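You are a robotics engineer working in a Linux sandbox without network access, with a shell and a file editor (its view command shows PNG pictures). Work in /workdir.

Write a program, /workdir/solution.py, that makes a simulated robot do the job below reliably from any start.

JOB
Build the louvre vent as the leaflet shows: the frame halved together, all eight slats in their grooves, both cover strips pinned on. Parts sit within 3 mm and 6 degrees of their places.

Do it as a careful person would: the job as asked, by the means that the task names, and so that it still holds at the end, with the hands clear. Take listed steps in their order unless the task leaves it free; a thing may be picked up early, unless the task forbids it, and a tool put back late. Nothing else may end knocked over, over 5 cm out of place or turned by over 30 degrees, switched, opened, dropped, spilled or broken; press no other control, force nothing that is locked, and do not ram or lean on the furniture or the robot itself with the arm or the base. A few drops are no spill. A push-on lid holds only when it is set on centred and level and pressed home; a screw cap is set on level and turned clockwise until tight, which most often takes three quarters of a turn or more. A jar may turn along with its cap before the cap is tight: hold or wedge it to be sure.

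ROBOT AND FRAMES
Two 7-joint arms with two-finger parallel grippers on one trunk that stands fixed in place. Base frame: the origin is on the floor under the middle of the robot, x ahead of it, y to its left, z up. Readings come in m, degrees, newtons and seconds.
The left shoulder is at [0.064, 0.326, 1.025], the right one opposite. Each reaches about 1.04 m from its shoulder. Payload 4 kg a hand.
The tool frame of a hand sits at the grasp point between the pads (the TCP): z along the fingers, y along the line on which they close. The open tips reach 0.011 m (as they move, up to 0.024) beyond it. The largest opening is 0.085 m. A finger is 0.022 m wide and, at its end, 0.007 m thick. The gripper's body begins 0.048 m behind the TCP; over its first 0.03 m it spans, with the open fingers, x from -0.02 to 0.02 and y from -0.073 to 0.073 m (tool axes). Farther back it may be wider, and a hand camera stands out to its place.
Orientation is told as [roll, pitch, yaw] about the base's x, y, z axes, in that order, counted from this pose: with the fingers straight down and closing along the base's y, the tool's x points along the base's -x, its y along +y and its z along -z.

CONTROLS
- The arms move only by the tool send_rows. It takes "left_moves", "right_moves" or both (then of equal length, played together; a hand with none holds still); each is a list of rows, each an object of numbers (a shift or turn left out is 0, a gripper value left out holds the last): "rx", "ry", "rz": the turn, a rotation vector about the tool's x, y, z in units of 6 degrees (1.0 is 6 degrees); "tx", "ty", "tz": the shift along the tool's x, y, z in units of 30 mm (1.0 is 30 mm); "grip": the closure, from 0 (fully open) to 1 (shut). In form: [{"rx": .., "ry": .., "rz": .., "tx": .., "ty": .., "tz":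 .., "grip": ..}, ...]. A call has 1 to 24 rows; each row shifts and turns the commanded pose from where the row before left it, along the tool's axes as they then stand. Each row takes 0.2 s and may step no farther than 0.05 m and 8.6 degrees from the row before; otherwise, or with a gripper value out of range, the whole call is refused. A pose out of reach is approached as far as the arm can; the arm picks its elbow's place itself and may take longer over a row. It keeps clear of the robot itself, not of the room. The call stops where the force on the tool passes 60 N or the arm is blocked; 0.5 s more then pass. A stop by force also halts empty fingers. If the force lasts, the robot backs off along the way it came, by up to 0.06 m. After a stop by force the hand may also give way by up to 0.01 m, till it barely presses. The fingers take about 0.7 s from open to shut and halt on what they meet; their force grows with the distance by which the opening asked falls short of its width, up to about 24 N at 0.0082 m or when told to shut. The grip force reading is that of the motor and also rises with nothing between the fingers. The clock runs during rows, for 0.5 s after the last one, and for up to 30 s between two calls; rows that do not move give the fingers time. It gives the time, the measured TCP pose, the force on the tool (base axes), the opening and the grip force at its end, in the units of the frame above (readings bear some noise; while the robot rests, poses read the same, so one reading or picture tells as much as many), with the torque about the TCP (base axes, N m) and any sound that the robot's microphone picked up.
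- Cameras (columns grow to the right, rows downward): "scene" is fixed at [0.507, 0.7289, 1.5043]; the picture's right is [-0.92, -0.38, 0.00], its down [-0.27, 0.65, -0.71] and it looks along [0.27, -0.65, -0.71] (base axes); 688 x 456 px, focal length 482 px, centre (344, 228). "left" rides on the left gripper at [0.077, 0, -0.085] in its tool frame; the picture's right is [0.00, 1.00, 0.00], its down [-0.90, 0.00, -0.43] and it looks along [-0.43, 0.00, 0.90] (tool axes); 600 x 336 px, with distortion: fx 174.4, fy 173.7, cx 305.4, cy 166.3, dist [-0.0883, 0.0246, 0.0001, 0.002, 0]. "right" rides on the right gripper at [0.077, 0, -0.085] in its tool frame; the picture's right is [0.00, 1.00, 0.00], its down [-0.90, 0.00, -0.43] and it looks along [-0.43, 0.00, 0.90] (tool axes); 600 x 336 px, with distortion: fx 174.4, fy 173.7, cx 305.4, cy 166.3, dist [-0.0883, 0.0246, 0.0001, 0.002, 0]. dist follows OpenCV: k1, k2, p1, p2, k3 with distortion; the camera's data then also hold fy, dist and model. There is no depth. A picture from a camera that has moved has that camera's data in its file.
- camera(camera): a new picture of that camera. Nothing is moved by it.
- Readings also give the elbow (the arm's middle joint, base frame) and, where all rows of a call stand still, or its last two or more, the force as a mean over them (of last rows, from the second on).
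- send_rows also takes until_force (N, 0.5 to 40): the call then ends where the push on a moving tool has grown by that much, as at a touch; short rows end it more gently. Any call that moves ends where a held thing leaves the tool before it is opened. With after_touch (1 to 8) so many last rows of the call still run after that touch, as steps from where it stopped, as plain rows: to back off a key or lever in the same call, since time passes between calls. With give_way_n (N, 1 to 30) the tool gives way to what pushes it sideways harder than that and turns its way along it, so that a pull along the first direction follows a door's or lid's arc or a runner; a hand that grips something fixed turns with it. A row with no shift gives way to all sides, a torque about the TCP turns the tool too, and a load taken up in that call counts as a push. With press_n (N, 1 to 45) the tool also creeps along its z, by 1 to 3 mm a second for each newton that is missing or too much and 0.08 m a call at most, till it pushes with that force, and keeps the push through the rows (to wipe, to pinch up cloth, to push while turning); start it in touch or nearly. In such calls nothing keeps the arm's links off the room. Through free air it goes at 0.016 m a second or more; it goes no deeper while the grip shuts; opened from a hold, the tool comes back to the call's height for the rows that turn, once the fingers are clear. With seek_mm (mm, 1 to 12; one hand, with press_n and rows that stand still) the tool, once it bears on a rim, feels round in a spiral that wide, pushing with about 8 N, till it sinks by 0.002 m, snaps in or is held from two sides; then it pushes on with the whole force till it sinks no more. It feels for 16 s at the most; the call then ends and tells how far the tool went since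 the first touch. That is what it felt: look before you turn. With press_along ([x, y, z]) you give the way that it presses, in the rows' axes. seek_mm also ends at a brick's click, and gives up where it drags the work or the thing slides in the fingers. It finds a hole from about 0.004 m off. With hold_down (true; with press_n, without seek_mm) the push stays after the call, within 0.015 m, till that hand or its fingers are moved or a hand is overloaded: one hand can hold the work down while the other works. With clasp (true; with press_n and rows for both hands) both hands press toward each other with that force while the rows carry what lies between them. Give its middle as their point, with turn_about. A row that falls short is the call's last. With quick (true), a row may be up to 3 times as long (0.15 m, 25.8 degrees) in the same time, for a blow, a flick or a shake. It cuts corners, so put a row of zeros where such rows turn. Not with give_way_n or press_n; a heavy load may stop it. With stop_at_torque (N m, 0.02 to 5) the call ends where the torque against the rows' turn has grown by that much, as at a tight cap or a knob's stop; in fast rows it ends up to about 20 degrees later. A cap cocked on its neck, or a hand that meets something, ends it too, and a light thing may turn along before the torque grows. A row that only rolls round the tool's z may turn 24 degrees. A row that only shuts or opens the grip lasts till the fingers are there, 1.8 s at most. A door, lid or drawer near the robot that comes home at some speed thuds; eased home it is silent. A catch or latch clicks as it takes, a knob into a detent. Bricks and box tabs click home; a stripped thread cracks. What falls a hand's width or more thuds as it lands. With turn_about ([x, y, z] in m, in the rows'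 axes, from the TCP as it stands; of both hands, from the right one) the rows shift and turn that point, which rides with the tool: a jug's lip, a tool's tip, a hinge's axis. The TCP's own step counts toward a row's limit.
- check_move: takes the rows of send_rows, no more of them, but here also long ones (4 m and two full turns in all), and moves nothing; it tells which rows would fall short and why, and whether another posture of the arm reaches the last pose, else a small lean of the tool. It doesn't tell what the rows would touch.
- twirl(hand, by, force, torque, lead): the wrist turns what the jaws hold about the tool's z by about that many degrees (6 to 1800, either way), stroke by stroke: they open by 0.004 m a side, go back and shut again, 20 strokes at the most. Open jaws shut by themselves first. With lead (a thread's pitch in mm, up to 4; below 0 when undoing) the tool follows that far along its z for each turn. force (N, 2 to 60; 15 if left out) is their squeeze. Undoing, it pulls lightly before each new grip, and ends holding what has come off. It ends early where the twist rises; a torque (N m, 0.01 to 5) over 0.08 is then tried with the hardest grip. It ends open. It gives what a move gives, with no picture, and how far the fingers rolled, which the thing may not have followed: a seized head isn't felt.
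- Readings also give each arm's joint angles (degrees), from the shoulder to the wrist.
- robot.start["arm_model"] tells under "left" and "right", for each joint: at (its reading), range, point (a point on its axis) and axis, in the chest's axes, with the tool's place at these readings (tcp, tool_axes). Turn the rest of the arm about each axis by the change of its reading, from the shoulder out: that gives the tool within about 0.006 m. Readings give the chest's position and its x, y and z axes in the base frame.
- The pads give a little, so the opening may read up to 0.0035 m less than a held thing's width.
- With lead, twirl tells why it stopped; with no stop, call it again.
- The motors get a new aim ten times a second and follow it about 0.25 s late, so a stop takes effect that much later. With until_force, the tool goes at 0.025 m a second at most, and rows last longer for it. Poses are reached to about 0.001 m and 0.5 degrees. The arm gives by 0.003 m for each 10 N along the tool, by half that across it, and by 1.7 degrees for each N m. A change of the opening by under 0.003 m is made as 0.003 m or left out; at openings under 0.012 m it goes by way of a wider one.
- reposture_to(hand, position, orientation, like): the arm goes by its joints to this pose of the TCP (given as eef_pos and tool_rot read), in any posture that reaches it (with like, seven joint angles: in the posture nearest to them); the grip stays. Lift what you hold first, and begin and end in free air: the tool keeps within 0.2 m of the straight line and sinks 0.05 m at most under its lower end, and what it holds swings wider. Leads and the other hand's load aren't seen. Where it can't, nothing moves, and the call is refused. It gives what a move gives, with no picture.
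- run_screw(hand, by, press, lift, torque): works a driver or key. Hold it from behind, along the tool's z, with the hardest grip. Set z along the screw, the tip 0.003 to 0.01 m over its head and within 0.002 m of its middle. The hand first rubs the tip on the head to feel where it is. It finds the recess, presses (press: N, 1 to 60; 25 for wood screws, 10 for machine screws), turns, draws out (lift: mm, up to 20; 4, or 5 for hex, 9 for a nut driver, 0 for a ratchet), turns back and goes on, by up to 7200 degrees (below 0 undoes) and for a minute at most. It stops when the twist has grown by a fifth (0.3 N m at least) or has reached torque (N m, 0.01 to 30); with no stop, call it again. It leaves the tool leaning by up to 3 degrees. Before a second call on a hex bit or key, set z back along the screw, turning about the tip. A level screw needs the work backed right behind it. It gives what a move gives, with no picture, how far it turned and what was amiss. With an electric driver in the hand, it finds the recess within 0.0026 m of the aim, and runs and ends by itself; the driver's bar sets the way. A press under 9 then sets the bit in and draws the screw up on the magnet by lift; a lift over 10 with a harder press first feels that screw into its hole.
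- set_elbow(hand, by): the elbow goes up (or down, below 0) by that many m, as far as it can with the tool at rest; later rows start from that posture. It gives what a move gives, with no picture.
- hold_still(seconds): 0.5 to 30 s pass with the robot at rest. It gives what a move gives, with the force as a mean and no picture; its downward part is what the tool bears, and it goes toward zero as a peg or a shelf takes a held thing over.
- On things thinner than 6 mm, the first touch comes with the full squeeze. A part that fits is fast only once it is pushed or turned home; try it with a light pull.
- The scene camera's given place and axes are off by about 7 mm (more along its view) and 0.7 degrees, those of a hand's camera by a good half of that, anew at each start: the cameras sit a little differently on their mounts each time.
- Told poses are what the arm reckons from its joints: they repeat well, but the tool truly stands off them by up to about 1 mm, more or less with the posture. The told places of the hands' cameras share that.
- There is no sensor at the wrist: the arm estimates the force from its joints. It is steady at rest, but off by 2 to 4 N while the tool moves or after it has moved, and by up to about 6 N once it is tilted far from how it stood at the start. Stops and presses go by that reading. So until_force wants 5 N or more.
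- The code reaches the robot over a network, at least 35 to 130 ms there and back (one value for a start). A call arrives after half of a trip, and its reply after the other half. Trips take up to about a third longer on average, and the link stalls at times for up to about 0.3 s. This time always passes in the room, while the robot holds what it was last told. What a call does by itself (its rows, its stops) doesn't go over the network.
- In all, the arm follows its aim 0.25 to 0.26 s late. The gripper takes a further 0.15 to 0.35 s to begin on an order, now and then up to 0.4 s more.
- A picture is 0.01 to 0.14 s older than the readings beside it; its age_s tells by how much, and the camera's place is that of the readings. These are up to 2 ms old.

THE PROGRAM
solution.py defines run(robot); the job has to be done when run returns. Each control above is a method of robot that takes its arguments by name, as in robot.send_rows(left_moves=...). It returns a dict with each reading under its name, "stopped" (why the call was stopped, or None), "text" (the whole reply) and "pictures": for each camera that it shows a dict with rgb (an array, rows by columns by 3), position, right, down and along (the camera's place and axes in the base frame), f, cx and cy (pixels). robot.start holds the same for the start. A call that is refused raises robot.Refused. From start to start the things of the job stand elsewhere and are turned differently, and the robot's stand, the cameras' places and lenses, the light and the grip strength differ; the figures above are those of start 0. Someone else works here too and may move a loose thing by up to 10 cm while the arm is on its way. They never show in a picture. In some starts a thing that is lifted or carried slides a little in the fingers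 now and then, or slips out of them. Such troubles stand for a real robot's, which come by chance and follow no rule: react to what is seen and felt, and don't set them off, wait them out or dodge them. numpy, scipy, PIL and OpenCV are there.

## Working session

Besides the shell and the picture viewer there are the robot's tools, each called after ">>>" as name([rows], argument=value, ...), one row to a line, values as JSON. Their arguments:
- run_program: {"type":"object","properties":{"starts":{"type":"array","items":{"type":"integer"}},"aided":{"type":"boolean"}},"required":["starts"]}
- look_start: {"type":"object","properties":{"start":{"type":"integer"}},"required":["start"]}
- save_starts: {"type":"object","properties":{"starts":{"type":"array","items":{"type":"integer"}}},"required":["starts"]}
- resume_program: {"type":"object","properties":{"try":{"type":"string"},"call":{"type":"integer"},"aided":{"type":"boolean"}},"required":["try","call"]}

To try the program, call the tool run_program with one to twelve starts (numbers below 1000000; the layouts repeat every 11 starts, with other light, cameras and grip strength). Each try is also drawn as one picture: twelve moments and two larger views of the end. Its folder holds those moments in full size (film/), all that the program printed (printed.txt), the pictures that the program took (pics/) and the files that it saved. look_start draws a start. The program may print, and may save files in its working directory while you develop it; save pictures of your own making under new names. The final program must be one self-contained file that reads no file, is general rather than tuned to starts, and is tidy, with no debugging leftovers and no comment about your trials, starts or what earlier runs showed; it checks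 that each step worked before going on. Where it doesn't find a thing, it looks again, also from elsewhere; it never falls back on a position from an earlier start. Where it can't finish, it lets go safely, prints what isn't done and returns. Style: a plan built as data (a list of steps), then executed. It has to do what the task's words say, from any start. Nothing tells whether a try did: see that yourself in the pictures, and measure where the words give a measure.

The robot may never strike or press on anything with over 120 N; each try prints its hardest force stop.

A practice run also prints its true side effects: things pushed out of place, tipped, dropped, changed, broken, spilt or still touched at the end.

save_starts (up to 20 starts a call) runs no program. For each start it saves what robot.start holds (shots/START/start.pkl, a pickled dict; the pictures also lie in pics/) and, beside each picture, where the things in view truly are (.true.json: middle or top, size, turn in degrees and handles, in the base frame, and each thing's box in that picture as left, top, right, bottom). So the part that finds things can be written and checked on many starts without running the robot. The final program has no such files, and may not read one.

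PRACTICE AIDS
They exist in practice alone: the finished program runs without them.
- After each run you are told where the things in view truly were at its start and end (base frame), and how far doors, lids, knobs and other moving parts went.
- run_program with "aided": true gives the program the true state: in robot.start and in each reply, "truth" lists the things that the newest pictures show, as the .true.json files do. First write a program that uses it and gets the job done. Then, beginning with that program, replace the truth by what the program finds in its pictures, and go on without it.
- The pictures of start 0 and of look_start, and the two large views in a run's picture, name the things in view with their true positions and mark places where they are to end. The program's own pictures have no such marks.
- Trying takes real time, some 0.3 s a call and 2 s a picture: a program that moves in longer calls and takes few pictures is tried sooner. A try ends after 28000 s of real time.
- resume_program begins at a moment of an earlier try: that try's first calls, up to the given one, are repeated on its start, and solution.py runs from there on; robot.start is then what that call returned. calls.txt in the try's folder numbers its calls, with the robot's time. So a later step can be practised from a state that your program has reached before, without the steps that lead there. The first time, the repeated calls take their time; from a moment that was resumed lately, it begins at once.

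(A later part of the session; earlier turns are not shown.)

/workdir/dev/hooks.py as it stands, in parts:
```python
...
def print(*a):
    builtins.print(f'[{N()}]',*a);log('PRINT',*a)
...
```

View /workdir/v/a.png

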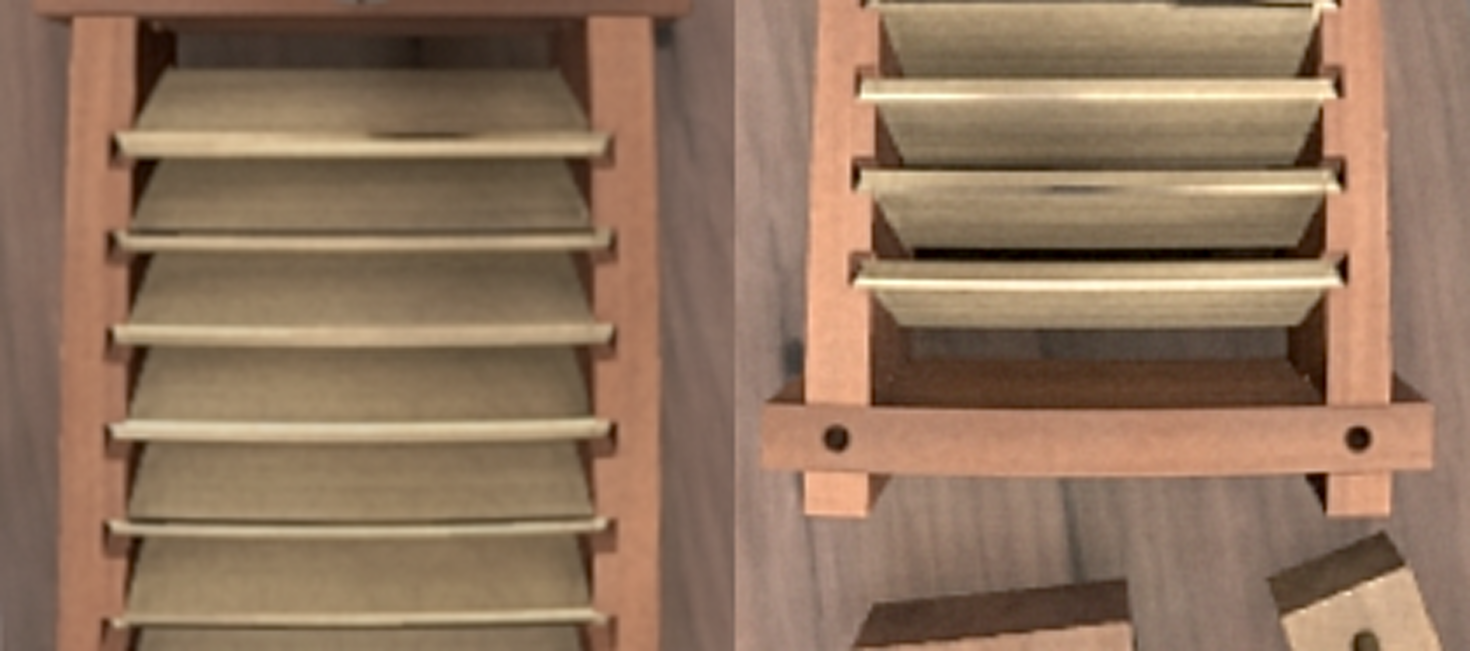

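```bash
cd /workdir && grep -E "^\[[0-9]+\]        slat . +(HELD )?\[|EASE|PRINT|begin slat" runs/041_start43/dev.txt | cut -c1-150 | head -120
```

```text
[0] PRINT DROPS {'far side': 0.59, 'slat 1': 0.33, 'slat 2': 0.51, 'slat 4': 0.27, 'slat 6': 0.2, 'slat 8': 0.17} MOVES ['near side', 'end 1', 'slat 3
[43] PRINT MOVED belief near side [28.56 60.22]
[45] PRINT near side: the near side is not where it was
[80] PRINT MOVED belief end 1 [-54.23  15.47]
[86] PRINT end 1: the end 1 is not where it was
[120] EASE True
[162] EASE True 6s
[177] ---- begin slat 1
[180]        slat 1  [ 0.99  0.27  0.   -0.    0.    0.17] [[39, 40], [3, 3]]  TRUE [-1.   0.7  1.2]
[186] PRINT slat 1: the slat 1 slipped out of the fingers
[196] ---- begin slat 1
[204]        slat 1  [-0.42  0.65 -0.   -0.    0.    0.22] [[36, 40], [3, 3]]  TRUE [-0.4  0.9  1.2]
[209]        slat 1 HELD [ 0.    0.05 -1.05 -0.   -0.   -0.  ] [[1, 2], [3, 3]] missed TRUE [-0.3 -0.1  0.9]
[211] EASE True
[212] EASE True
[216]        slat 1  [ 0.01 -2.25  0.85 -0.27 -0.08 -0.18] [[45, 46], [0, 0]]  TRUE [-0.5  1.5  0.3]
[216] ---- begin slat 2
[218]        slat 2  [ 0.02  1.1  -0.   -0.   -0.    0.16] [[35, 40], [3, 3]]  TRUE [-0.6  0.9  1.2]
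[224] PRINT slat 2: the slat 2 slipped out of the fingers
[234] ---- begin slat 2
[264]        slat 2  [ 1.22 -1.32  0.    0.    0.   -0.9 ] [[36, 39], [3, 3]]  TRUE [-1.   1.   0.7]
[269]        slat 2 HELD [ 0.   -0.   -0.41  0.    0.    0.  ] [[1, 2], [3, 3]] missed TRUE [-1.3  0.2  0.7]
[271] EASE True
[272] EASE True 6s
[276]        slat 2  [-0.02 -1.62  0.34 -0.51  0.14 -0.09] [[47, 47], [0, 0]]  TRUE [-2.   1.5  0.3] BIG at [0.685, 0.072, 0.764] yaw 78.0 tilt 145
[276] ---- begin slat 3
[276] PRINT MOVED belief slat rack [-48.64   2.45]
[278]        slat 3  [ 0.    2.53  0.   -0.   -0.   -1.31] [[28, 40], [0, 3]] missed TRUE [46.5  0.7  1.2] BIG at [0.769, 0.254, 0.769] yaw -95.0 tilt
[278]        slat 3  [-0.    2.59  0.   -0.   -0.   -1.35] [[29, 40], [0, 3]] missed TRUE [46.5  0.7  1.2] BIG at [0.769, 0.254, 0.769] yaw -95.0 tilt
[278] PRINT slat 3: the slat 3 is not where it was
[298] ---- begin slat 3
[300]        slat 3  [ 0.32  2.22  0.   -0.    0.   -1.61] [[38, 40], [3, 3]]  TRUE [0.2 0.9 1.2]
[305]        slat 3 HELD [ 0.    0.1  -0.05 -0.    0.   -0.  ] [[1, 2], [3, 3]] missed TRUE [ 0.5 -0.3  1.1]
[307] EASE False
[308] PRINT slat 3: the slat 3 does not go into its grooves
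[319] ---- begin slat 3
[327]        slat 3  [ 0.46 -0.84 -0.    0.   -0.   -0.03] [[36, 40], [3, 3]]  TRUE [-0.5  1.   0.7]
[332]        slat 3 HELD [ 0.    0.01 -1.16 -0.   -0.   -0.  ] [[1, 2], [3, 3]] missed TRUE [-0.8 -0.5  0.6]
[334] EASE True
[335] EASE True 7s
[339]        slat 3  [ 0.06 -1.84  0.6  -0.36  0.15 -0.11] [[46, 46], [0, 0]]  TRUE [-1.   1.3  0.3]
[339] ---- begin slat 4
[339] PRINT MOVED belief slat rack [-7.95 34.49]
[341]        slat 4  [-0.01 -1.35 -0.    0.    0.   -1.5 ] [[3, 39], [0, 3]] missed TRUE [ 3.8 -4.7  1.2] BIG at [0.774, 0.311, 0.769] yaw -95.0 tilt 
[341]        slat 4  [  3.6   -6.15  -0.     0.     0.   -14.31] [[30, 30], [3, 3]]  TRUE [0.  0.1 1.2]
[347] PRINT slat 4: the slat 4 slipped out of the fingers
[357] ---- begin slat 4
[399]        slat 4  [-0.71 -1.47 -0.    0.   -0.   -0.  ] [[40, 40], [3, 3]]  TRUE [1.  0.9 0.7]
[404]        slat 4 HELD [ 0.    0.04 -0.75 -0.    0.   -0.  ] [[3, 3], [3, 3]] missed TRUE [0.3 0.5 0.9]
[406] EASE False
[407] PRINT slat 4: the slat 4 does not go into its grooves
[418] ---- begin slat 4
[426]        slat 4  [-1.29 -1.67 -0.    0.   -0.    0.39] [[40, 40], [3, 3]]  TRUE [0.7 0.9 0.7]
[431]        slat 4 HELD [ 0.    0.16 -1.8  -0.   -0.   -0.  ] [[2, 3], [3, 3]] missed TRUE [0.5 0.2 0.6]
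[433] EASE True
[434] EASE True 7s
[438]        slat 4  [-0.08 -1.63  0.71 -0.4  -0.25 -0.13] [[46, 47], [0, 0]]  TRUE [-0.6  1.2  0.1]
[438] ---- begin slat 5
[440]        slat 5  [-1.28  1.31 -0.   -0.   -0.   -2.27] [[5, 34], [1, 3]] missed TRUE [15.8 -8.9  1.2] BIG at [0.778, 0.344, 0.769] yaw -96.0 tilt 
[440]        slat 5  [-0.12 -5.59  0.    0.    0.   -9.75] [[10, 33], [0, 3]] missed TRUE [14.5 -0.2  1.2] BIG at [0.778, 0.344, 0.769] yaw -96.0 tilt
[440] PRINT slat 5: the slat 5 is not where it was
[450] ---- begin slat 5
[452]        slat 5  [ 0.    4.23  0.   -0.    0.   -0.79] [[12, 40], [0, 3]] missed TRUE [-0.7 21.7  1.2] BIG at [0.778, 0.344, 0.769] yaw -96.0 tilt
[452]        slat 5  [ 7.63  4.25  0.   -0.    0.   -0.77] [[12, 38], [3, 3]] missed TRUE [-8.3 21.6  1.2] BIG at [0.778, 0.344, 0.769] yaw -96.0 tilt
[452] PRINT slat 5: the slat 5 is not where it was
[472] ---- begin slat 5
[480]        slat 5  [-0.66  0.86 -0.   -0.    0.    0.24] [[40, 40], [3, 3]]  TRUE [ 0.5 -0.   1.2]
[485]        slat 5 HELD [ 0.    0.1  -0.77 -0.   -0.   -0.  ] [[3, 3], [3, 3]] missed TRUE [0.4 0.4 0.7]
[487] EASE True
[488] EASE True 7s
[492]        slat 5  [ 0.3  -2.07  1.08 -0.41 -0.35 -0.11] [[47, 47], [0, 0]]  TRUE [-0.1  2.1 -0.6]
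[492] ---- begin slat 6
[494]        slat 6  [-1.   0.9 -0.  -0.  -0.   0.1] [[40, 40], [3, 3]]  TRUE [1.1 1.1 1.2]
[500] PRINT slat 6: the slat 6 slipped out of the fingers
[520] ---- begin slat 6
[528]        slat 6  [-0.49  0.63  0.   -0.    0.    0.06] [[40, 40], [3, 3]]  TRUE [-0.1  0.2  1.2]
[533]        slat 6 HELD [ 0.    0.13 -0.5  -0.    0.   -0.  ] [[2, 4], [3, 3]] missed TRUE [1.2 0.9 0.2]
[535] EASE True
[536] EASE True 7s
[540]        slat 6  [ 0.64 -1.51  0.38 -0.3  -0.33 -0.22] [[46, 46], [0, 0]]  TRUE [-0.5  2.2 -0.3]
[540] ---- begin slat 7
[542]        slat 7  [-1.79  0.87 -0.   -0.   -0.    0.06] [[40, 41], [3, 3]]  TRUE [1.5 0.6 1.2]
[547]        slat 7 HELD [ 0.    0.29 -0.38 -0.    0.   -0.  ] [[1, 2], [3, 3]] missed TRUE [ 2.   0.5 -0.2]
[549] EASE False
[550] PRINT slat 7: the slat 7 does not go into its grooves
[562] ---- begin slat 7
[570]        slat 7  [ 0.08  0.11 -0.   -0.    0.    0.26] [[31, 40], [3, 3]]  TRUE [1.  0.3 0.7]
[575]        slat 7 HELD [ 0.    0.17 -0.81 -0.    0.   -0.  ] [[2, 4], [3, 3]] missed TRUE [2.2 1.4 0.4] BIG at [0.653, -0.1, 0.809] yaw -101.0 tilt 
[577] EASE True
[578] EASE True 8s
[582]        slat 7  [ 0.29 -2.12  0.91 -0.59 -0.26 -0.19] [[47, 47], [0, 0]]  TRUE [-0.3  2.  -0.4]
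[582] ---- begin slat 8
[584]        slat 8  [-1.75  0.8  -0.   -0.   -0.    0.11] [[39, 40], [3, 3]]  TRUE [1.2 1.  1.2]
[590] PRINT slat 8: the slat 8 slipped out of the fingers
[600] ---- begin slat 8
[608]        slat 8  [-1.01  0.15 -0.    0.   -0.    0.1 ] [[38, 40], [3, 3]]  TRUE [1.2 1.7 0.7]
[613]        slat 8 HELD [ 0.    0.17 -1.47 -0.    0.   -0.  ] [[2, 4], [3, 3]] missed TRUE [ 1.5  1.6 -0.3]
[615] EASE False
[616] PRINT slat 8: the slat 8 does not go into its grooves
[628] ---- begin slat 8
[636]        slat 8  [-0.01 -0.24 -0.    0.   -0.    0.09] [[31, 40], [3, 3]]  TRUE [1.6 1.2 0.8]
[641]        slat 8 HELD [ 0.    0.02 -1.8  -0.    0.   -0.  ] [[2, 4], [3, 3]] missed TRUE [ 2.6  1.1 -0.6] BIG at [0.648, -0.128, 0.808] yaw -101.0 
[643] EASE True
[644] EASE False 6s
[645] PRINT slat 8: the slat 8 does not go into its grooves
[657] ---- begin slat 8
[665]        slat 8  [ 0.75 -0.38 -0.    0.    0.   -0.22] [[29, 39], [3, 3]]  TRUE [1.6 0.9 0.8]
[670]        slat 8 HELD [ 0.    0.16 -1.88 -0.   -0.   -0.  ] [[2, 4], [3, 3]] missed TRUE [1.9 1.1 0.4]
[672] EASE False
[673] PRINT slat 8: the slat 8 does not go into its grooves
[684] ---- begin slat 8
[692]        slat 8  [ 0.42  0.12 -0.   -0.   -0.    0.42] [[34, 40], [3, 3]]  TRUE [1.8 1.5 0.8]
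[697]        slat 8 HELD [ 0.    0.15 -2.28 -0.   -0.   -0.  ] [[3, 4], [3, 3]] missed TRUE [ 1.3  1.  -0.3]
[699] EASE True
[700] EASE False
[701] PRINT slat 8: the slat 8 does not go into its grooves
[712] ---- begin slat 8
[720]        slat 8  [ 0.19 -0.55 -0.    0.   -0.    0.18] [[36, 40], [3, 3]]  TRUE [2.  0.8 0.8]
[725]        slat 8 HELD [ 0.    0.12 -1.37 -0.   -0.   -0.  ] [[3, 3], [3, 3]] missed TRUE [1.7 0.9 0.2]
[727] EASE False
```

```bash
cd /workdir && grep -E "PRINT" runs/041_start46/dev.txt | cut -c1-150 | head -40; ./lg 041_start46 84 175 all | grep -v "far side\|near side\|frame  " | cut -c1-200 | head -120
```

```text
[0] PRINT DROPS {'end 1': 0.22, 'slat 2': 0.39, 'slat 6': 0.37, 'pin 1': 0.62, 'pin 2': 0.54} MOVES ['end 1', 'cover strip 1']
[56] PRINT MOVED belief end 1 [-23.47  14.23]
[62] PRINT end 1: the end 1 is not where it was
[84] PRINT end 1: the end 1 slipped out of the fingers
[149] PRINT end 1: the end 1 was not caught
[195] PRINT end 1: the end 1 was not caught
[213] PRINT end 1: the end 1 had to be drawn into the open
[260] PRINT end 1: the end 1 was not caught
[303] PRINT end 1: the end 1 was not caught
[321] PRINT end 1: the end 1 had to be drawn into the open
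[323] PRINT Not done: end 1, end 2, squaring the frame, slat 1, slat 2, slat 3, slat 4, slat 5, slat 6, slat 7, slat 8, checking the slats, squaring t
[84] PRINT end 1: the end 1 slipped out of the fingers
[85]   move right [ 772.7 -169.4  892.3] err [-0.27  0.15 -0.42] F [-1.7  0.   2.3] w 0.0 st 617 
[87]   move right [ 708.2 -131.6  893.1] err [-0.42  0.18  0.66] F [-1.5 -0.4  1.6] w 0.0 st 709 
[89]   move right [ 797.7 -261.5  891.1] err [ 0.31 -0.   -0.48] F [-0.4  1.1 -0.6] w 0.0 st 713 
[91]   move right [ 733.4 -189.8  893.5] err [-0.25  0.04  0.55] F [-2.1 -0.6  0.6] w 0.0 st 706 
[93]   move right [ 773.8 -288.7  887.6] err [ 0.26 -0.38  0.25] F [-0.6  0.7 -0.2] w 0.0 st 682 
[94] fit right 5 warp [-0.1   0.08 -0.32 -0.03  0.02  0.03] ()
[94] SEARCH 5 80000 share 0.64 [ 793.   -246.48  750.12] tilt 90 18s TRUE [-0.1 -0.1 -0.5]
[95]   move right [ 769.6 -238.2  891.7] err [ 0.29 -0.15  0.45] F [-1.5  0.   1.8] w 0.0 st 574 
[97]   move right [ 717.5 -205.7  892.4] err [-0.32  0.94  0.16] F [-2.1 -0.2  3.1] w 0.0 st 712 
[99]   move right [ 767.1 -330.5  892. ] err [-0.1  -0.49 -0.5 ] F [-0.6  1.1 -1. ] w 0.0 st 711 
[101]   move right [ 760.2 -233.8  889. ] err [ 0.03 -0.06  0.08] F [-2.5 -0.6  1.2] w 0.0 st 683 
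[103]   move right [ 777.2 -352.   883.9] err [-0.21 -0.38 -0.43] F [-1.6 -0.3 -0.4] w 0.0 st 713 
[104] fit right 5 warp [ 0.16 -0.11  0.34 -0.06  0.02 -0.  ] ()
[104] SEARCH 5 30000 share 0.64 [ 793.07 -246.01  750.35] tilt 91 6s TRUE [-0.1 -0.4  0. ]
[104] STANDS_READY False
[104] ---- begin end 1
[105] CAN_FOLLOW True 6s
[105] CHOOSE_ROUTE [array([670., -16., 831.]), array([670.,   1., 740.])] 6s
[105] CHOOSE_PINCH ('right', np.float64(3.6), np.float64(44.0), 51, array([  24.68,   21.99,   22.  ,   14.71, -119.84, -119.84]), array([  24.68,   21.99,   22
[106]   move right [ 806.2 -250.1  815.4] err [-0.03 -0.11 -0.61] F [-0.8  0.3  1.3] w 50.8 st 685 
[107]   move right [ 813.2 -251.6  788.3] err [ 0.07 -0.17  0.42] F [-0.7 -1.   0.2] w 50.8 st 689 
[108]   move right [ 813.2 -251.8  786.2] err [-0.36 -0.24 -0.01] F [-0.7 -1.3  0.4] w 50.8 st 689 
[109]   move right [ 813.6 -251.2  784.5] err [-0.38  0.45  0.02] F [-0.6 -1.1 -0.2] w 50.8 st 689 
[110]   move right [ 813.8 -251.6  782.3] err [-0.6   0.13 -0.45] F [-0.8 -0.7 -0.5] w 50.8 st 689 
[111]   move right [ 815.3 -251.7  781.5] err [0.47 0.11 0.48] F [-1.3 -1.6 -0.4] w 50.8 st 690 
[112]   move right [ 815.  -251.9  779.3] err [-0.25 -0.    0.01] F [-1.5 -1.7  0.3] w 50.8 st 690 
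[113]   move right [ 815.  -251.8  778. ] err [-0.67  0.18  0.44] F [-1.2 -1.2  0.8] w 50.8 st 690 
[114]   move right [ 815.4 -251.9  776. ] err [-0.69  0.16  0.17] F [-1.7 -0.9  0.4] w 50.8 st 690 
[115]   move right [ 816.9 -251.8  773.9] err [ 0.39  0.34 -0.2 ] F [-1.1 -1.2  1.1] w 50.8 st 692 
[116]   move right [ 817.  -252.   772.7] err [0.06 0.23 0.34] F [-1.2 -1.   1.3] w 50.8 st 692 
[116] FEEL 0.0 5s
[118]   move right [ 816.6 -252.6  802.5] err [-0.21 -0.1   0.14] F [-0.2 -0.4 -0.2] w 44.1 st 693 
[119] CAN_FOLLOW True
[119] CHOOSE_ROUTE [array([670., -16., 831.]), array([670.,   1., 740.])]
[121]   move right [645.1 -15.6 862.5] err [-0.22 -0.05  0.27] F [-0.3  0.  -2.8] w 44.1 st 670 
[123]   move left [553.4  74.1 920.2] err [ 0.85  0.26 -0.32] F [ 1.9  0.3 -1.9] w 47.9 st 393 
[124]   move left [582.4  20.7 866.8] err [-0.12 -0.69 -1.27] F [-0.4  2.7 -1.7] w 47.9 st 422 
[127]   move right [664.4 -70.9 917.8] err [-0.13 -0.32  0.55] F [-0.5  2.1 -1.8] w 64.0 st 688 
[128]   move right [ 479.6 -400.7 1020.4] err [-0.4 -0.7  0.4] F [-1.5 -0.6 -0.2] w 64.0 st 523 
[129]   move left [687.9  87.3 800.4] err [-0.3   0.85 -0.53] F [ 0.9 -0.1 -0.1] w 19.9 st 667 
[130]   move left [687.8  87.  798.4] err [-0.31  0.33 -0.55] F [0.7 0.8 1.1] w 19.9 st 667 
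[131]   move left [687.4  87.1 796.5] err [-0.71  0.43 -0.64] F [0.6 1.3 1.3] w 19.9 st 667 
[132]   move left [687.6  87.1 794.8] err [-0.51  0.43 -0.54] F [0.6 1.  1.7] w 19.9 st 667 
[133]   move left [688.1  87.3 793. ] err [-0.01  0.63 -0.53] F [0.2 1.2 0.7] w 19.9 st 667 
[134]   move left [688.1  87.  792.3] err [-0.01  0.33  0.57] F [0.  1.5 1.3] w 19.9 st 667 
[135]   move left [688.2  86.9 792.3] err [0.09 0.23 2.38] F [-0.7  1.5  4.2] w 19.9 st 668 
[135] FEEL 6.0 6s
[136]   move left [688.3  86.9 792.3] err [0.19 0.23 0.5 ] F [0.1 1.5 1.9] w 19.9 st 668 
[138]   move left [691.1 103.2 833.1] err [-0.54  0.06 -0.43] F [-0.4  1.1 -1.1] w 31.5 st 672 
[139]   move left [ 479.2  360.5 1020. ] err [-0.8  0.5  0. ] F [-2.3 -0.8 -0.5] w 31.5 st 518 
[140]   move right [ 638.9 -145.6  869.4] err [ 0.03  0.25 -0.29] F [-2.6 -0.1 -0.4] w 0.0 st 578 
[142]   move right [670.4   1.  869.2] err [ 0.46  0.11 -0.48] F [-0.9  0.8 -0.4] w 0.0 st 644 
[143] fit right 2 warp [ 0.03  0.08 -0.27 -0.05 -0.   -0.  ] ((6, 4, 2.5, 2),)
[143] SIDE_ERRORS [ 0.86 -0.39]
[144]   move right [671.7  13.9 854.9] err [ -3.71 -12.51  14.74] F [-1.3  0.4  0.1] w 30.1 st 734 
[145] fit right 1 warp [ 0.    0.08 -0.17 -0.06  0.    0.  ] ((6, 4, 2.5, 2),)
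[145]        end 1  [-1.39  0.18  0.   -0.   -0.   -0.05] [[73, 73], [22, 22]]  TRUE [ 0.3 -0.4  0.3]
[146]   move right [672.3  13.6 854. ] err [ -3.6  -14.2   38.87] F [-1.4  0.1  0.4] w 30.1 st 734 
[147]   move right [671.1  12.9 852.8] err [ -4.79 -14.87  67.67] F [-1.9  0.5  1. ] w 30.1 st 734 
[149]   move right [666.2  -6.9 902.9] err [ -9.71 -34.72  62.77] F [-0.6  0.2  0.3] w 30.1 st 732 
[149] PRINT end 1: the end 1 was not caught
[150]   move right [ 481.  -401.  1019.2] err [ 0.97 -1.1  -1.52] F [-1.1  0.2 -0.4] w 30.1 st 524 
[151]   move left [650.3   4.7 892. ] err [-0.03 -0.13 -0.04] F [0.2 0.4 0. ] w 0.0 st 555 
[153]   move left [557.3 -35.9 893. ] err [-0.19 -0.17  0.2 ] F [ 0.  -0.7  0.7] w 0.0 st 711 
[155]   move left [700.7  92.5 892.5] err [0.49 1.02 0.08] F [ 0.8  3.2 -0.3] w 0.0 st 604 
[157]   move left [630.7   7.  892.1] err [-0.52 -0.05 -0.06] F [ 1.4  0.1 -0.1] w 0.0 st 711 
[159]   move left [665.8 105.5 884.9] err [-0.42  0.5  -0.44] F [ 0.5 -0.1 -0.5] w 0.0 st 596 
[160] fit left 5 warp [-0.11  0.03 -0.6   0.08  0.02  0.  ] ()
[160] SEARCH 5 80000 share 0.63 [670.81   1.8  761.92] tilt 2 8s TRUE [0.  0.8 0.1]
[160] STANDS_READY False
[160] ---- begin end 1
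[161] CAN_FOLLOW True 5s
[161] CHOOSE_ROUTE [array([670.,   1., 740.])] 5s
[161] CHOOSE_PINCH ('left', np.float64(6.3), np.float64(20.0), 36, array([  0.  ,   0.  ,  59.15,   0.  ,   0.  , 180.  ]), array([  0.  ,   0.  ,  59.15,   0. 
[162]   move left [667.4   1.1 843.2] err [-0.78 -0.48 -0.83] F [-0.1  1.7 -2.5] w 36.0 st 694 
[163]   move left [668.9   1.  814.4] err [-0.21 -0.66 -0.65] F [0.  0.6 1. ] w 36.0 st 691 
[164]   move left [668.6   1.3 812.5] err [-0.52 -0.29 -0.44] F [-0.9  0.8  0. ] w 36.0 st 691 
[165]   move left [669.3   1.7 810.7] err [ 0.11  0.09 -0.26] F [-1.4  1.7 -1.7] w 36.0 st 690 
[166]   move left [669.    1.2 808.9] err [-0.26 -0.42 -0.07] F [ 0.3  1.2 -1.4] w 36.0 st 691 
[167]   move left [669.1   1.6 806.3] err [-0.23 -0.04 -0.69] F [-0.1  0.1  0.2] w 36.0 st 690 
[168]   move left [669.2   1.4 804.9] err [-0.21 -0.26 -0.11] F [ 0.8 -1.2  0. ] w 36.0 st 690 
[169]   move left [669.1   1.2 802.7] err [-0.38 -0.47 -0.32] F [ 0.2 -1.4 -0.4] w 36.0 st 690 
[170]   move left [669.3   1.4 800.6] err [-0.25 -0.29 -0.44] F [ 0.3 -0.6 -0.3] w 36.0 st 689 
[171]   move left [669.2   1.6 798.4] err [-0.42 -0.1  -0.65] F [-1.1  0.5  0.8] w 36.0 st 689 
[171] FEEL 0.0
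[173]   move left [668.7   1.7 829.7] err [0.06 0.17 0.66] F [ 0.8  0.5 -2.5] w 19.9 st 693 
[174] CAN_FOLLOW True
[174] CHOOSE_ROUTE [array([670.,   1., 740.])]
[175]   move left [670.3   0.7 807.8] err [ 0.12 -0.13 -0.03] F [-0.8 -0.4 -2.1] w 19.9 st 699 
```

```bash
cd /workdir && cat src/e_pinch.py src/a_geom.py; cat dev/q.py dev/sub.py dev/x.py dev/stress.py
```

```text
# ---------------------------------------------------------------- grasps

def grasp(shape, x, y, depth, yaw, lean):
    """A tool pose in a part's axes with the finger tips that deep under its top."""
    return shift(x, y, shape.size[2] - depth) @ stance(yaw, lean) @ shift(z=-24)


def fingertip(spot, yaw, lean, lowest=True):
    """The tool pose that puts the lowest edge of the shut finger tips at the spot, or else their foremost edge."""
    return spot @ stance(yaw, lean) @ shift(np.copysign(11, -lean if lowest else lean), 0, -24)


# For a part that stands upright: the grasp and the opening to come with.
USUAL = {END: (grasp(END, -15, 0, 20, 0, 28), 30), SLAT: (grasp(SLAT, -20, 0, 12, 0, 28), 16),
         STRIP: (grasp(STRIP, 0, -12, 5.5, -90, -24), 40), PIN: (grasp(PIN, 0, 0, 11.5, 0, 28), 26)}
SIDE_GRASP = grasp(FAR_SIDE, 0, -20, 24, -90, -24)

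# One way to take a part: the tool's pose in its axes before and after the fingers shut, its width and the opening.
Pinch = namedtuple('Pinch', 'merit approach hold width opening')


def slack(grip):
    """The ways, in its own axes, in which a pinched part can slide and turn between the pads."""
    across = abs(grip[1, :3]) > 0.7
    return np.r_[~across, across]


def bar_pinches(shape, pose):
    """The ways to pinch a bar from above, across its thickness or its height, squarely or askew.

    Taken askew by its narrow faces it turns square in the fingers; taken by its wide ones it stays as it lies.
    """
    size = abs(shape.size @ shape.axes[:3, :3]).round()
    for square, skew in itertools.product(range(0, 360, 90), range(-45, 46, 15)):
        across, deep = size[:0:-1] if square % 180 else size[1:]
        inset, sine, cosine = min(deep / 2, 6), np.sin(np.radians(abs(skew))), np.cos(np.radians(skew))
        face = shape.axes @ turn('x', square) @ shift(z=deep / 2 - inset)
        askew, stays = face @ turn('x', skew), abs(skew) > np.degrees(np.arctan2(deep, across))
        if tilt(pose @ askew) > 52 or (stays and abs(skew) > 30):
            continue
        span = across * cosine + 2 * inset * sine
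        for lean, yaw, overlap in itertools.product((-28, -14, 0, 14, 28), (0, 180), (3.5, 5, 6.5, 9, 12)):
            corner = 11 * np.sin(np.radians(abs(lean)))
            depth = overlap - corner + across / 2 * sine - inset * cosine
            tool = shift(z=-depth) @ stance(yaw, lean) @ shift(z=-finger_reach(across))
            for x, margin in itertools.product(range(-60, 61, 15), (3.5, 8)):
                merit = 0.7 * min(overlap - corner / 2, 9) - 0.06 * abs(skew) - abs(x) * size.prod() / 2e6
                approach = askew @ shift(x) @ tool
                yield Pinch(merit, approach, approach if stays else face @ shift(x) @ tool,
                            span if stays else across, round(span + 2 * margin))


def pin_pinches(pose):
    """The ways to pinch a pin from above: across its head or shank, along its Y, or from end to end."""
    centred = [(shift(z=31) @ stance(0, lean), HEAD, 0.01 * abs(lean)) for lean in (50, 35, 20, 0, -15, -30, -45, -60, -75, -90)]
    centred += [(shift(z=z) @ stance(0, lean), 7.5, 1.2) for z in (5, 11) for lean in (90, 115, 140, 180, -140, -115, -90)]
    centred += [(shift(z=19) @ turn('y', skew - 90) @ stance(yaw), 38, 2) for yaw in (-90, 90) for skew in (0, 12)]
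    for (tool, width, cost), azimuth in itertools.product(centred, range(0, 360, 10)):
        spin = turn('z', azimuth)
        if tilt(pose @ spin @ tool) > 125:
            for x, beyond, margin in itertools.product((-8.5, -4.5, 0, 4.5, 8.5), (2, 3.5, 5, 7), (6, 14)):
                hold = tool @ shift(x, 0, beyond - finger_reach(width))
                yield Pinch(0.8 * beyond - 0.03 * x * x - cost, spin @ hold, hold, width, round(width + margin))
"""Builds the louvre vent: halved frame, eight slats, two cover strips, four pins.

Lengths are in mm and angles in degrees. Poses are 4x4 matrices. In the vent's own axes X runs from
the near side to the far side, Y along the sides to the left and Z up.
"""
import functools
import itertools
from collections import namedtuple

import cv2
import numpy as np
from scipy.spatial import KDTree
from scipy.spatial.transform import Rotation


# ---------------------------------------------------------------- poses

def shift(x=0.0, y=0.0, z=0.0):
    pose = np.eye(4)
    pose[:3, 3] = x, y, z
    return pose


def turn(axis, degrees):
    pose = np.eye(4)
    pose[:3, :3] = Rotation.from_euler(axis, degrees, degrees=True).as_matrix()
    return pose


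def twist(vector):
    """The pose of a shift (mm) and a rotation vector (degrees)."""
    pose = shift(*vector[:3])
    pose[:3, :3] = Rotation.from_rotvec(vector[3:], degrees=True).as_matrix()
    return pose


def untwist(pose):
    return np.r_[pose[:3, 3], Rotation.from_matrix(pose[:3, :3]).as_rotvec(degrees=True)]


def blend(start, end, share):
    pose = start @ twist(share * untwist(inv(start) @ end) * [0, 0, 0, 1, 1, 1])
    pose[:3, 3] += share * (end - start)[:3, 3]
    return pose


def carry(pose, points):
    return np.asarray(points, float) @ pose[:3, :3].T + pose[:3, 3]


def heading(pose):
    return np.degrees(np.arctan2(pose[1, 0], pose[0, 0]))


def tilt(pose):
    return np.degrees(np.arccos(np.clip(pose[2, 2], -1, 1)))


inv = np.linalg.inv
norm = np.linalg.norm
UP = np.array([0.0, 0.0, 1.0])
DOWN = np.diag([-1.0, 1.0, -1.0, 1.0])


def stance(yaw=0.0, lean=0.0, roll=0.0):
    """A tool orientation; a lean about the closing axis lowers the camera's side of the hand."""
    return turn('z', yaw) @ turn('x', roll) @ turn('y', -lean) @ DOWN


class Trouble(Exception):
    """A step did not work as planned."""
import sys;sys.path.insert(0,'/workdir')
import solution as S, numpy as np, pickle
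from solution import *
def load(path):
    S.BOT[0]=None
    return S.upgrade(S.Loader(open(path,'rb')).load())
def sub(f,a,b):
    f='/workdir/'+(f if '/' in f else __import__('glob').glob('/workdir/src/'+f+'*')[0][9:])
    s=open(f).read();assert s.count(a)==1,(f,s.count(a),a);open(f,'w').write(s.replace(a,b))
SEED=1
RATE={PIN:.4,SLAT:.15,END:.4,STRIP:.4,FAR_SIDE:.5,NEAR_SIDE:.5}
MOVE={SLAT:.05,END:.2,STRIP:.2,PIN:.1,FAR_SIDE:.2,NEAR_SIDE:.2}
def run(robot):
    global TRIES
    TRIES=8;KEEP.append(1)
    rng=np.random.default_rng(int(1e4*abs(sum(robot.start['left_eef_pos'])+sum(robot.start['right_eef_pos'])))+SEED)
    job=begin(robot)
    for p in job.parts:
        if rng.random()<RATE.get(p.shape,0):DROPS[p.name]=[rng.uniform(.15,.7)]
    moves={p.name:p for p in job.parts if rng.random()<MOVE.get(p.shape,0)}
    print('DROPS',{k:round(v[0],2) for k,v in DROPS.items()},'MOVES',list(moves))
    def wrap(name,f):
        def g(job,*a):
            p=moves.pop(name,None)
            if p is not None and not p.upset:
                p=p.base if p.base in(job.rack,job.block) else p
                for _ in range(50):
                    ang=rng.uniform(0,6.28);d=rng.uniform(25,100);pose=shift(d*np.cos(ang),d*np.sin(ang))@p.pose@turn('z',rng.uniform(-15,15))
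                    if pose[0,3]>560 and pose[0,3]<830 and all(clearance(p.shape,pose,o)>0 for o in job.known(p) if o.base is not p):
                        print('MOVED belief',p.name,(pose-p.pose)[:2,3]);move_with_riders(p,pose,job.parts);break
            try:f(job,*a)
            except Trouble as t:
                if name.startswith('pin'):
                    fails[name]=fails.get(name,0)+1
                    if fails[name]>=4:
                        print('GIVING UP',name,t);pin=job.pins[a[0]]
                        if job.holder(pin):job.set_down(job.holder(pin))
                        pin.astray=False;pin.pose=shift(400,0,0);return
                raise
        return g
    fails={}
    go(job,[(n,wrap(n,f),*a) for n,f,*a in PLAN])
def run(robot):
    global TRIES
    TRIES=8;KEEP.append(1)
    rng=np.random.default_rng(int(1e4*abs(sum(robot.start['left_eef_pos'])+sum(robot.start['right_eef_pos'])))+SEED)
    job=begin(robot)
    for p in job.parts:
        if rng.random()<RATE.get(p.shape,0):DROPS[p.name]=[rng.uniform(.15,.7)]
    moves={p.name:p for p in job.parts if rng.random()<MOVE.get(p.shape,0)}
    print('DROPS',{k:round(v[0],2) for k,v in DROPS.items()},'MOVES',list(moves))
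    def wrap(name,f):
        def g(job,*a):
            p=moves.pop(name,None)
            if p is not None and not p.upset:
                p=p.base if p.base in(job.rack,job.block) else p
                for _ in range(50):
                    ang=rng.uniform(0,6.28);d=rng.uniform(25,100);pose=shift(d*np.cos(ang),d*np.sin(ang))@p.pose@turn('z',rng.uniform(-15,15))
                    if pose[0,3]>560 and pose[0,3]<830 and all(clearance(p.shape,pose,o)>0 for o in job.known(p) if o.base is not p):
                        print('MOVED belief',p.name,(pose-p.pose)[:2,3]);move_with_riders(p,pose,job.parts);break
            try:f(job,*a)
            except Trouble as t:
                if name.startswith('pin'):
                    fails[name]=fails.get(name,0)+1
                    if fails[name]>=4:
                        print('GIVING UP',name,t);pin=job.pins[a[0]]
                        if job.holder(pin):job.set_down(job.holder(pin))
                        pin.astray=False;pin.pose=shift(400,0,0);return
                raise
        return g
    fails={}
    go(job,[(n,wrap(n,f),*a) for n,f,*a in PLAN])
```

```bash
cd /workdir && for d in runs/0[234]*_start*; do f=$d/dev.txt; [ -f $f ] || continue; a=$(grep -c "==== slat" $f); b=$(grep -c "does not go into its grooves" $f); c=$(grep -c "lie home" $f); [ $a -gt 3 ] && echo "$(basename $d) slats $a miss $b nothome $c"; done; for d in runs/032*; do cat $d/printed.txt | head; done
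```

```text
024_start3 slats 7 miss 0 nothome 0
025_start3 slats 12 miss 0 nothome 0
027_start2 slats 8 miss 0 nothome 0
027_start7 slats 8 miss 0 nothome 0
029_start1 slats 8 miss 0 nothome 0
029_start10 slats 8 miss 0 nothome 0
029_start5 slats 8 miss 0 nothome 0
029_start8 slats 8 miss 0 nothome 0
033_start22 slats 8 miss 0 nothome 0
033_start26 slats 8 miss 0 nothome 0
033_start28 slats 8 miss 0 nothome 1
033_start31 slats 8 miss 0 nothome 2
034_start33 slats 9 miss 0 nothome 1
034_start34 slats 8 miss 0 nothome 0
034_start36 slats 8 miss 0 nothome 0
034_start38 slats 8 miss 1 nothome 0
035_start40 slats 8 miss 0 nothome 0
041_start43 slats 7 miss 10 nothome 0
041_start44 slats 8 miss 0 nothome 0
041_start45 slats 16 miss 1 nothome 6
041_start48 slats 8 miss 1 nothome 0
end 2: the sides do not stand square to each other
end 2: the end 2 slipped out of the fingers
slat 4: the slat 4 does not lie home in its grooves
slat 4: the slat 4 does not lie home in its grooves
slat 4: the slat 4 does not lie home in its grooves
checking the slats: not all slats lie home
The louvre vent is built.
end 2: the sides do not stand square to each other
slat 6: the slat 6 has slid in the fingers
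cover strip 1: the holes of the cover strip 1 are not over those of the frame
The louvre vent is built.
end 1: the end 1 has not dropped home
end 1: the sides do not stand square to each other
end 1: the end 1 was not caught
end 1: the end 1 slipped out of the fingers
end 2: the sides do not stand square to each other
The louvre vent is built.
end 2: the sides do not stand square to each other
The louvre vent is built.
```

```bash
cd /workdir && for d in runs/03[3-9]*_start* runs/04*_start*; do [ -f $d/dev.txt ] && grep -h PRINT $d/dev.txt | grep -v "DROPS\|MOVED\|VERDICT\|built" | sed 's/^\[[0-9]*\] PRINT //; s/[0-9]/N/g; s/^[^:]*: //' ; done | sort | uniq -c | sort -rn | head -40; grep -h "SIDE_ERRORS\|begin end\|begin squar" runs/041_start48/dev.txt runs/041_start44/dev.txt | head -50
```

```text
     19 the pin N slipped out of the fingers
     15 the slat N slipped out of the fingers
     13 the slat N does not go into its grooves
     13 the far side lies where the fingers cannot take it
      9 the slat N lies where the fingers cannot take it
      9 the end N is not where it was
      7 the slat N is not where it was
      7 the pin N lies where the fingers cannot take it
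      7 the end N was not caught
      7 the end N slipped out of the fingers
      6 the near side was not found
      6 the near side is not where it was
      6 the cover strip N slipped out of the fingers
      6 not all slats lie home
      5 the pin N has to be taken another way
      5 the far side is not where it was
      5 the end N does not go into its notches
      5 the cover strip N is not where it was
      4 the slat N was not found
      4 the slat N had to be drawn into the open
      4 the slat N does not lie home in its grooves
      4 the sides do not stand square to each other
      4 the holes of the cover strip N are not over those of the frame
      4 the frame is not where it was
      3 the slat N was not caught
      3 the pin N was not caught
      3 the far side slipped out of the fingers
      3 the end N had to be drawn into the open
      3 GIVING UP pin N the pin N lies where the fingers cannot take it
      2 the pin block is not where it was
      2 the pin N does not find its hole
      2 far side, near side, end N, end N, squaring the frame, slat N, slat N, slat N, slat N, slat N, slat N, slat N, slat N, checking the slats, squaring the louvre, cover strip N, cover strip N, pin N, pin N, pin N, pin N, last check, withdrawing
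      2 far side, near side, end N
      1 the slat N has slid in the fingers
      1 the right arm was stopped on its way
      1 the pin N is not home
      1 slat N, slat N, slat N, slat N, slat N, slat N, slat N, checking the slats, squaring the louvre, cover strip N, cover strip N, pin N, pin N, pin N, pin N, last check, withdrawing
      1 slat N, slat N, checking the slats, squaring the louvre, cover strip N, cover strip N, pin N, pin N, pin N, pin N, last check, withdrawing
      1 slat N, slat N
      1 slat N, checking the slats, squaring the louvre, cover strip N, cover strip N, pin N, pin N, pin N, pin N, last check, withdrawing
[107] ---- begin end 1
[111] SIDE_ERRORS [-0.32 -0.29]
[132] ---- begin end 2
[136] SIDE_ERRORS [ 1.13 -0.23]
[157] ---- begin squaring the frame
[161] SIDE_ERRORS [ 0.17 -0.43]
[225] SIDE_ERRORS [0.46 0.18]
[279] SIDE_ERRORS [0.67 0.96]
[342] SIDE_ERRORS [ 0.69 -1.38]
[430] ---- begin squaring the louvre
[434] SIDE_ERRORS [ 0.37 -0.02]
[714] SIDE_ERRORS [0.42 0.08]
[56] ---- begin end 1
[60] SIDE_ERRORS [-0.16  1.03]
[72] ---- begin end 1
[76] SIDE_ERRORS [-0.35  0.94]
[106] ---- begin end 1
[142] SIDE_ERRORS [-0.46  0.41]
[159] ---- begin end 1
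[183] ---- begin end 1
[212] SIDE_ERRORS [-0.31  0.34]
[229] ---- begin end 1
[246] ---- begin end 1
[275] SIDE_ERRORS [-0.23  0.27]
[292] ---- begin end 1
[322] SIDE_ERRORS [-0.25  0.32]
[343] ---- begin end 2
[347] SIDE_ERRORS [2.74 2.88]
[364] SIDE_ERRORS [-0.18  0.77]
[385] ---- begin squaring the frame
[389] SIDE_ERRORS [ 0.3  -0.73]
[454] SIDE_ERRORS [ 0.32 -0.38]
[558] ---- begin squaring the louvre
[562] SIDE_ERRORS [0.87 0.97]
[914] SIDE_ERRORS [0.81 1.16]
```

```bash
cd /workdir && cat dev/tallies.py | head -30; python - <<'E'
import re,glob,collections,numpy as np
R=collections.defaultdict(list)
for f in sorted(glob.glob('/workdir/runs/0[234]*_start*/dev.txt')):
    run=f.split('/')[-2]
    if int(run[:3])<27:continue
    for l in open(f):
        m=re.match(r'\[(\d+)\]\s+(slat \d|end \d|cover strip \d|pin block|far side|near side)  \[(.*?)\] \[\[(\d+), (\d+)\], \[(\d+), (\d+)\]\] (missed)? ?TRUE \[(.*?)\]( BIG)?',l)
        if not m or m[10]:continue
        a,b,c,d=map(int,m.groups()[3:7])
        kind=m[2].rstrip('0123456789 ')
        if kind=='slat':kind+=' rack' if d==3 else ' seat'
        if b>20:R[kind].append((a/b,run,int(m[1]),a,b,c,d))
for k,v in R.items():
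    v.sort();print(k,len(v),np.percentile([x[0] for x in v],[1,5,25,50]).round(2))
    for x in v[:6]:print('    ',x[1:])
E
```

```text
import re,glob,sys,collections,numpy as np
R=collections.defaultdict(list)
for f in sorted(glob.glob('runs/03[0-9]_start*/dev.txt')):
    step='';nv=0;wide=False
    for l in open(f):
        if '---- begin' in l:step=re.sub(r' \d','',l.split('begin')[1].strip())
        m=re.match(r'\[(\d+)\] fit (\w+) (\d)',l)
        if m:nv=int(m[3]);wide='14, 10' in l
        m=re.match(r'\[(\d+)\]\s+(far side|near side)\s+(HELD)?\s*\[.*?\] \[\[(\d+), (\d+)\], \[(\d+), (\d+)\]\]',l)
        if m and not m[3]:
            a,b,c,d=map(int,m.groups()[3:]);R[step,nv,'BIG' in l].append((a/max(b,1),c/max(d,1),b,d,f[5:16],m[1]))
for k,v in sorted(R.items()):
    v=[x for x in v if x[2]>30 and x[3]>15]
    if v:A=np.array([x[:2] for x in v]);print(k,len(v),'long',np.percentile(A[:,0],[0,5,50,100]).round(2),'cross',np.percentile(A[:,1],[0,5,50,100]).round(2),min(v,key=lambda x:x[1])[2:])
far side 470 [0.79 0.97 1.   1.  ]
     ('037_start39', 139, 79, 112, 10, 52)
     ('037_start39', 167, 81, 114, 10, 52)
     ('037_start39', 181, 83, 115, 10, 52)
     ('037_start39', 195, 83, 115, 10, 52)
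     ('037_start39', 153, 84, 116, 10, 52)
     ('033_start31', 213, 59, 72, 29, 39)
near side 689 [0.83 0.88 0.96 1.  ]
     ('034_start33', 292, 110, 135, 30, 54)
     ('035_start40', 303, 110, 135, 31, 54)
     ('041_start45', 358, 110, 135, 33, 56)
     ('034_start36', 294, 111, 135, 34, 57)
     ('034_start38', 515, 111, 135, 33, 54)
     ('041_start43', 641, 111, 135, 35, 56)
end 840 [0.3  0.59 0.8  0.84]
     ('041_start43', 613, 10, 42, 11, 11)
     ('041_start43', 697, 11, 40, 11, 11)
     ('033_start22', 250, 11, 39, 11, 11)
     ('041_start43', 725, 12, 42, 11, 11)
     ('027_start2', 327, 12, 40, 11, 11)
     ('027_start7', 294, 12, 40, 11, 11)
slat rack 177 [0.65 0.74 0.85 0.92]
     ('035_start41', 198, 25, 40, 3, 3)
     ('027_start7', 157, 22, 34, 3, 3)
     ('041_start44', 457, 21, 32, 3, 3)
     ('033_start31', 283, 22, 33, 3, 3)
     ('035_start40', 214, 22, 33, 3, 3)
     ('035_start40', 180, 21, 31, 3, 3)
slat seat 352 [0.5  0.73 0.98 1.  ]
     ('041_start45', 398, 23, 47, 0, 0)
     ('041_start45', 408, 23, 47, 0, 0)
     ('041_start45', 448, 23, 47, 0, 0)
     ('041_start45', 408, 23, 46, 0, 0)
     ('041_start45', 427, 23, 46, 0, 0)
     ('041_start45', 415, 24, 46, 0, 0)
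cover strip 246 [0.75 0.85 0.95 0.99]
     ('041_start44', 749, 60, 86, 11, 11)
     ('034_start34', 510, 53, 74, 1, 1)
     ('029_start5', 282, 62, 84, 8, 11)
     ('034_start38', 567, 62, 81, 3, 3)
     ('029_start5', 268, 71, 90, 6, 6)
     ('029_start5', 328, 60, 75, 8, 11)
```

```bash
cd /workdir && python - <<'E'
import cv2,numpy as np
L=[('035_start41',198),('027_start7',157),('041_start44',457),('035_start40',214)]
ims=[cv2.resize(cv2.imread(f'runs/{r}/fit{n:04d}.jpg')[130:420,270:630],None,fx=1.8,fy=1.8) for r,n in L]
cv2.imwrite('v/a.png',np.vstack([np.hstack(ims[:2]),np.hstack(ims[2:])]))
E
```

```text
(no output)
```

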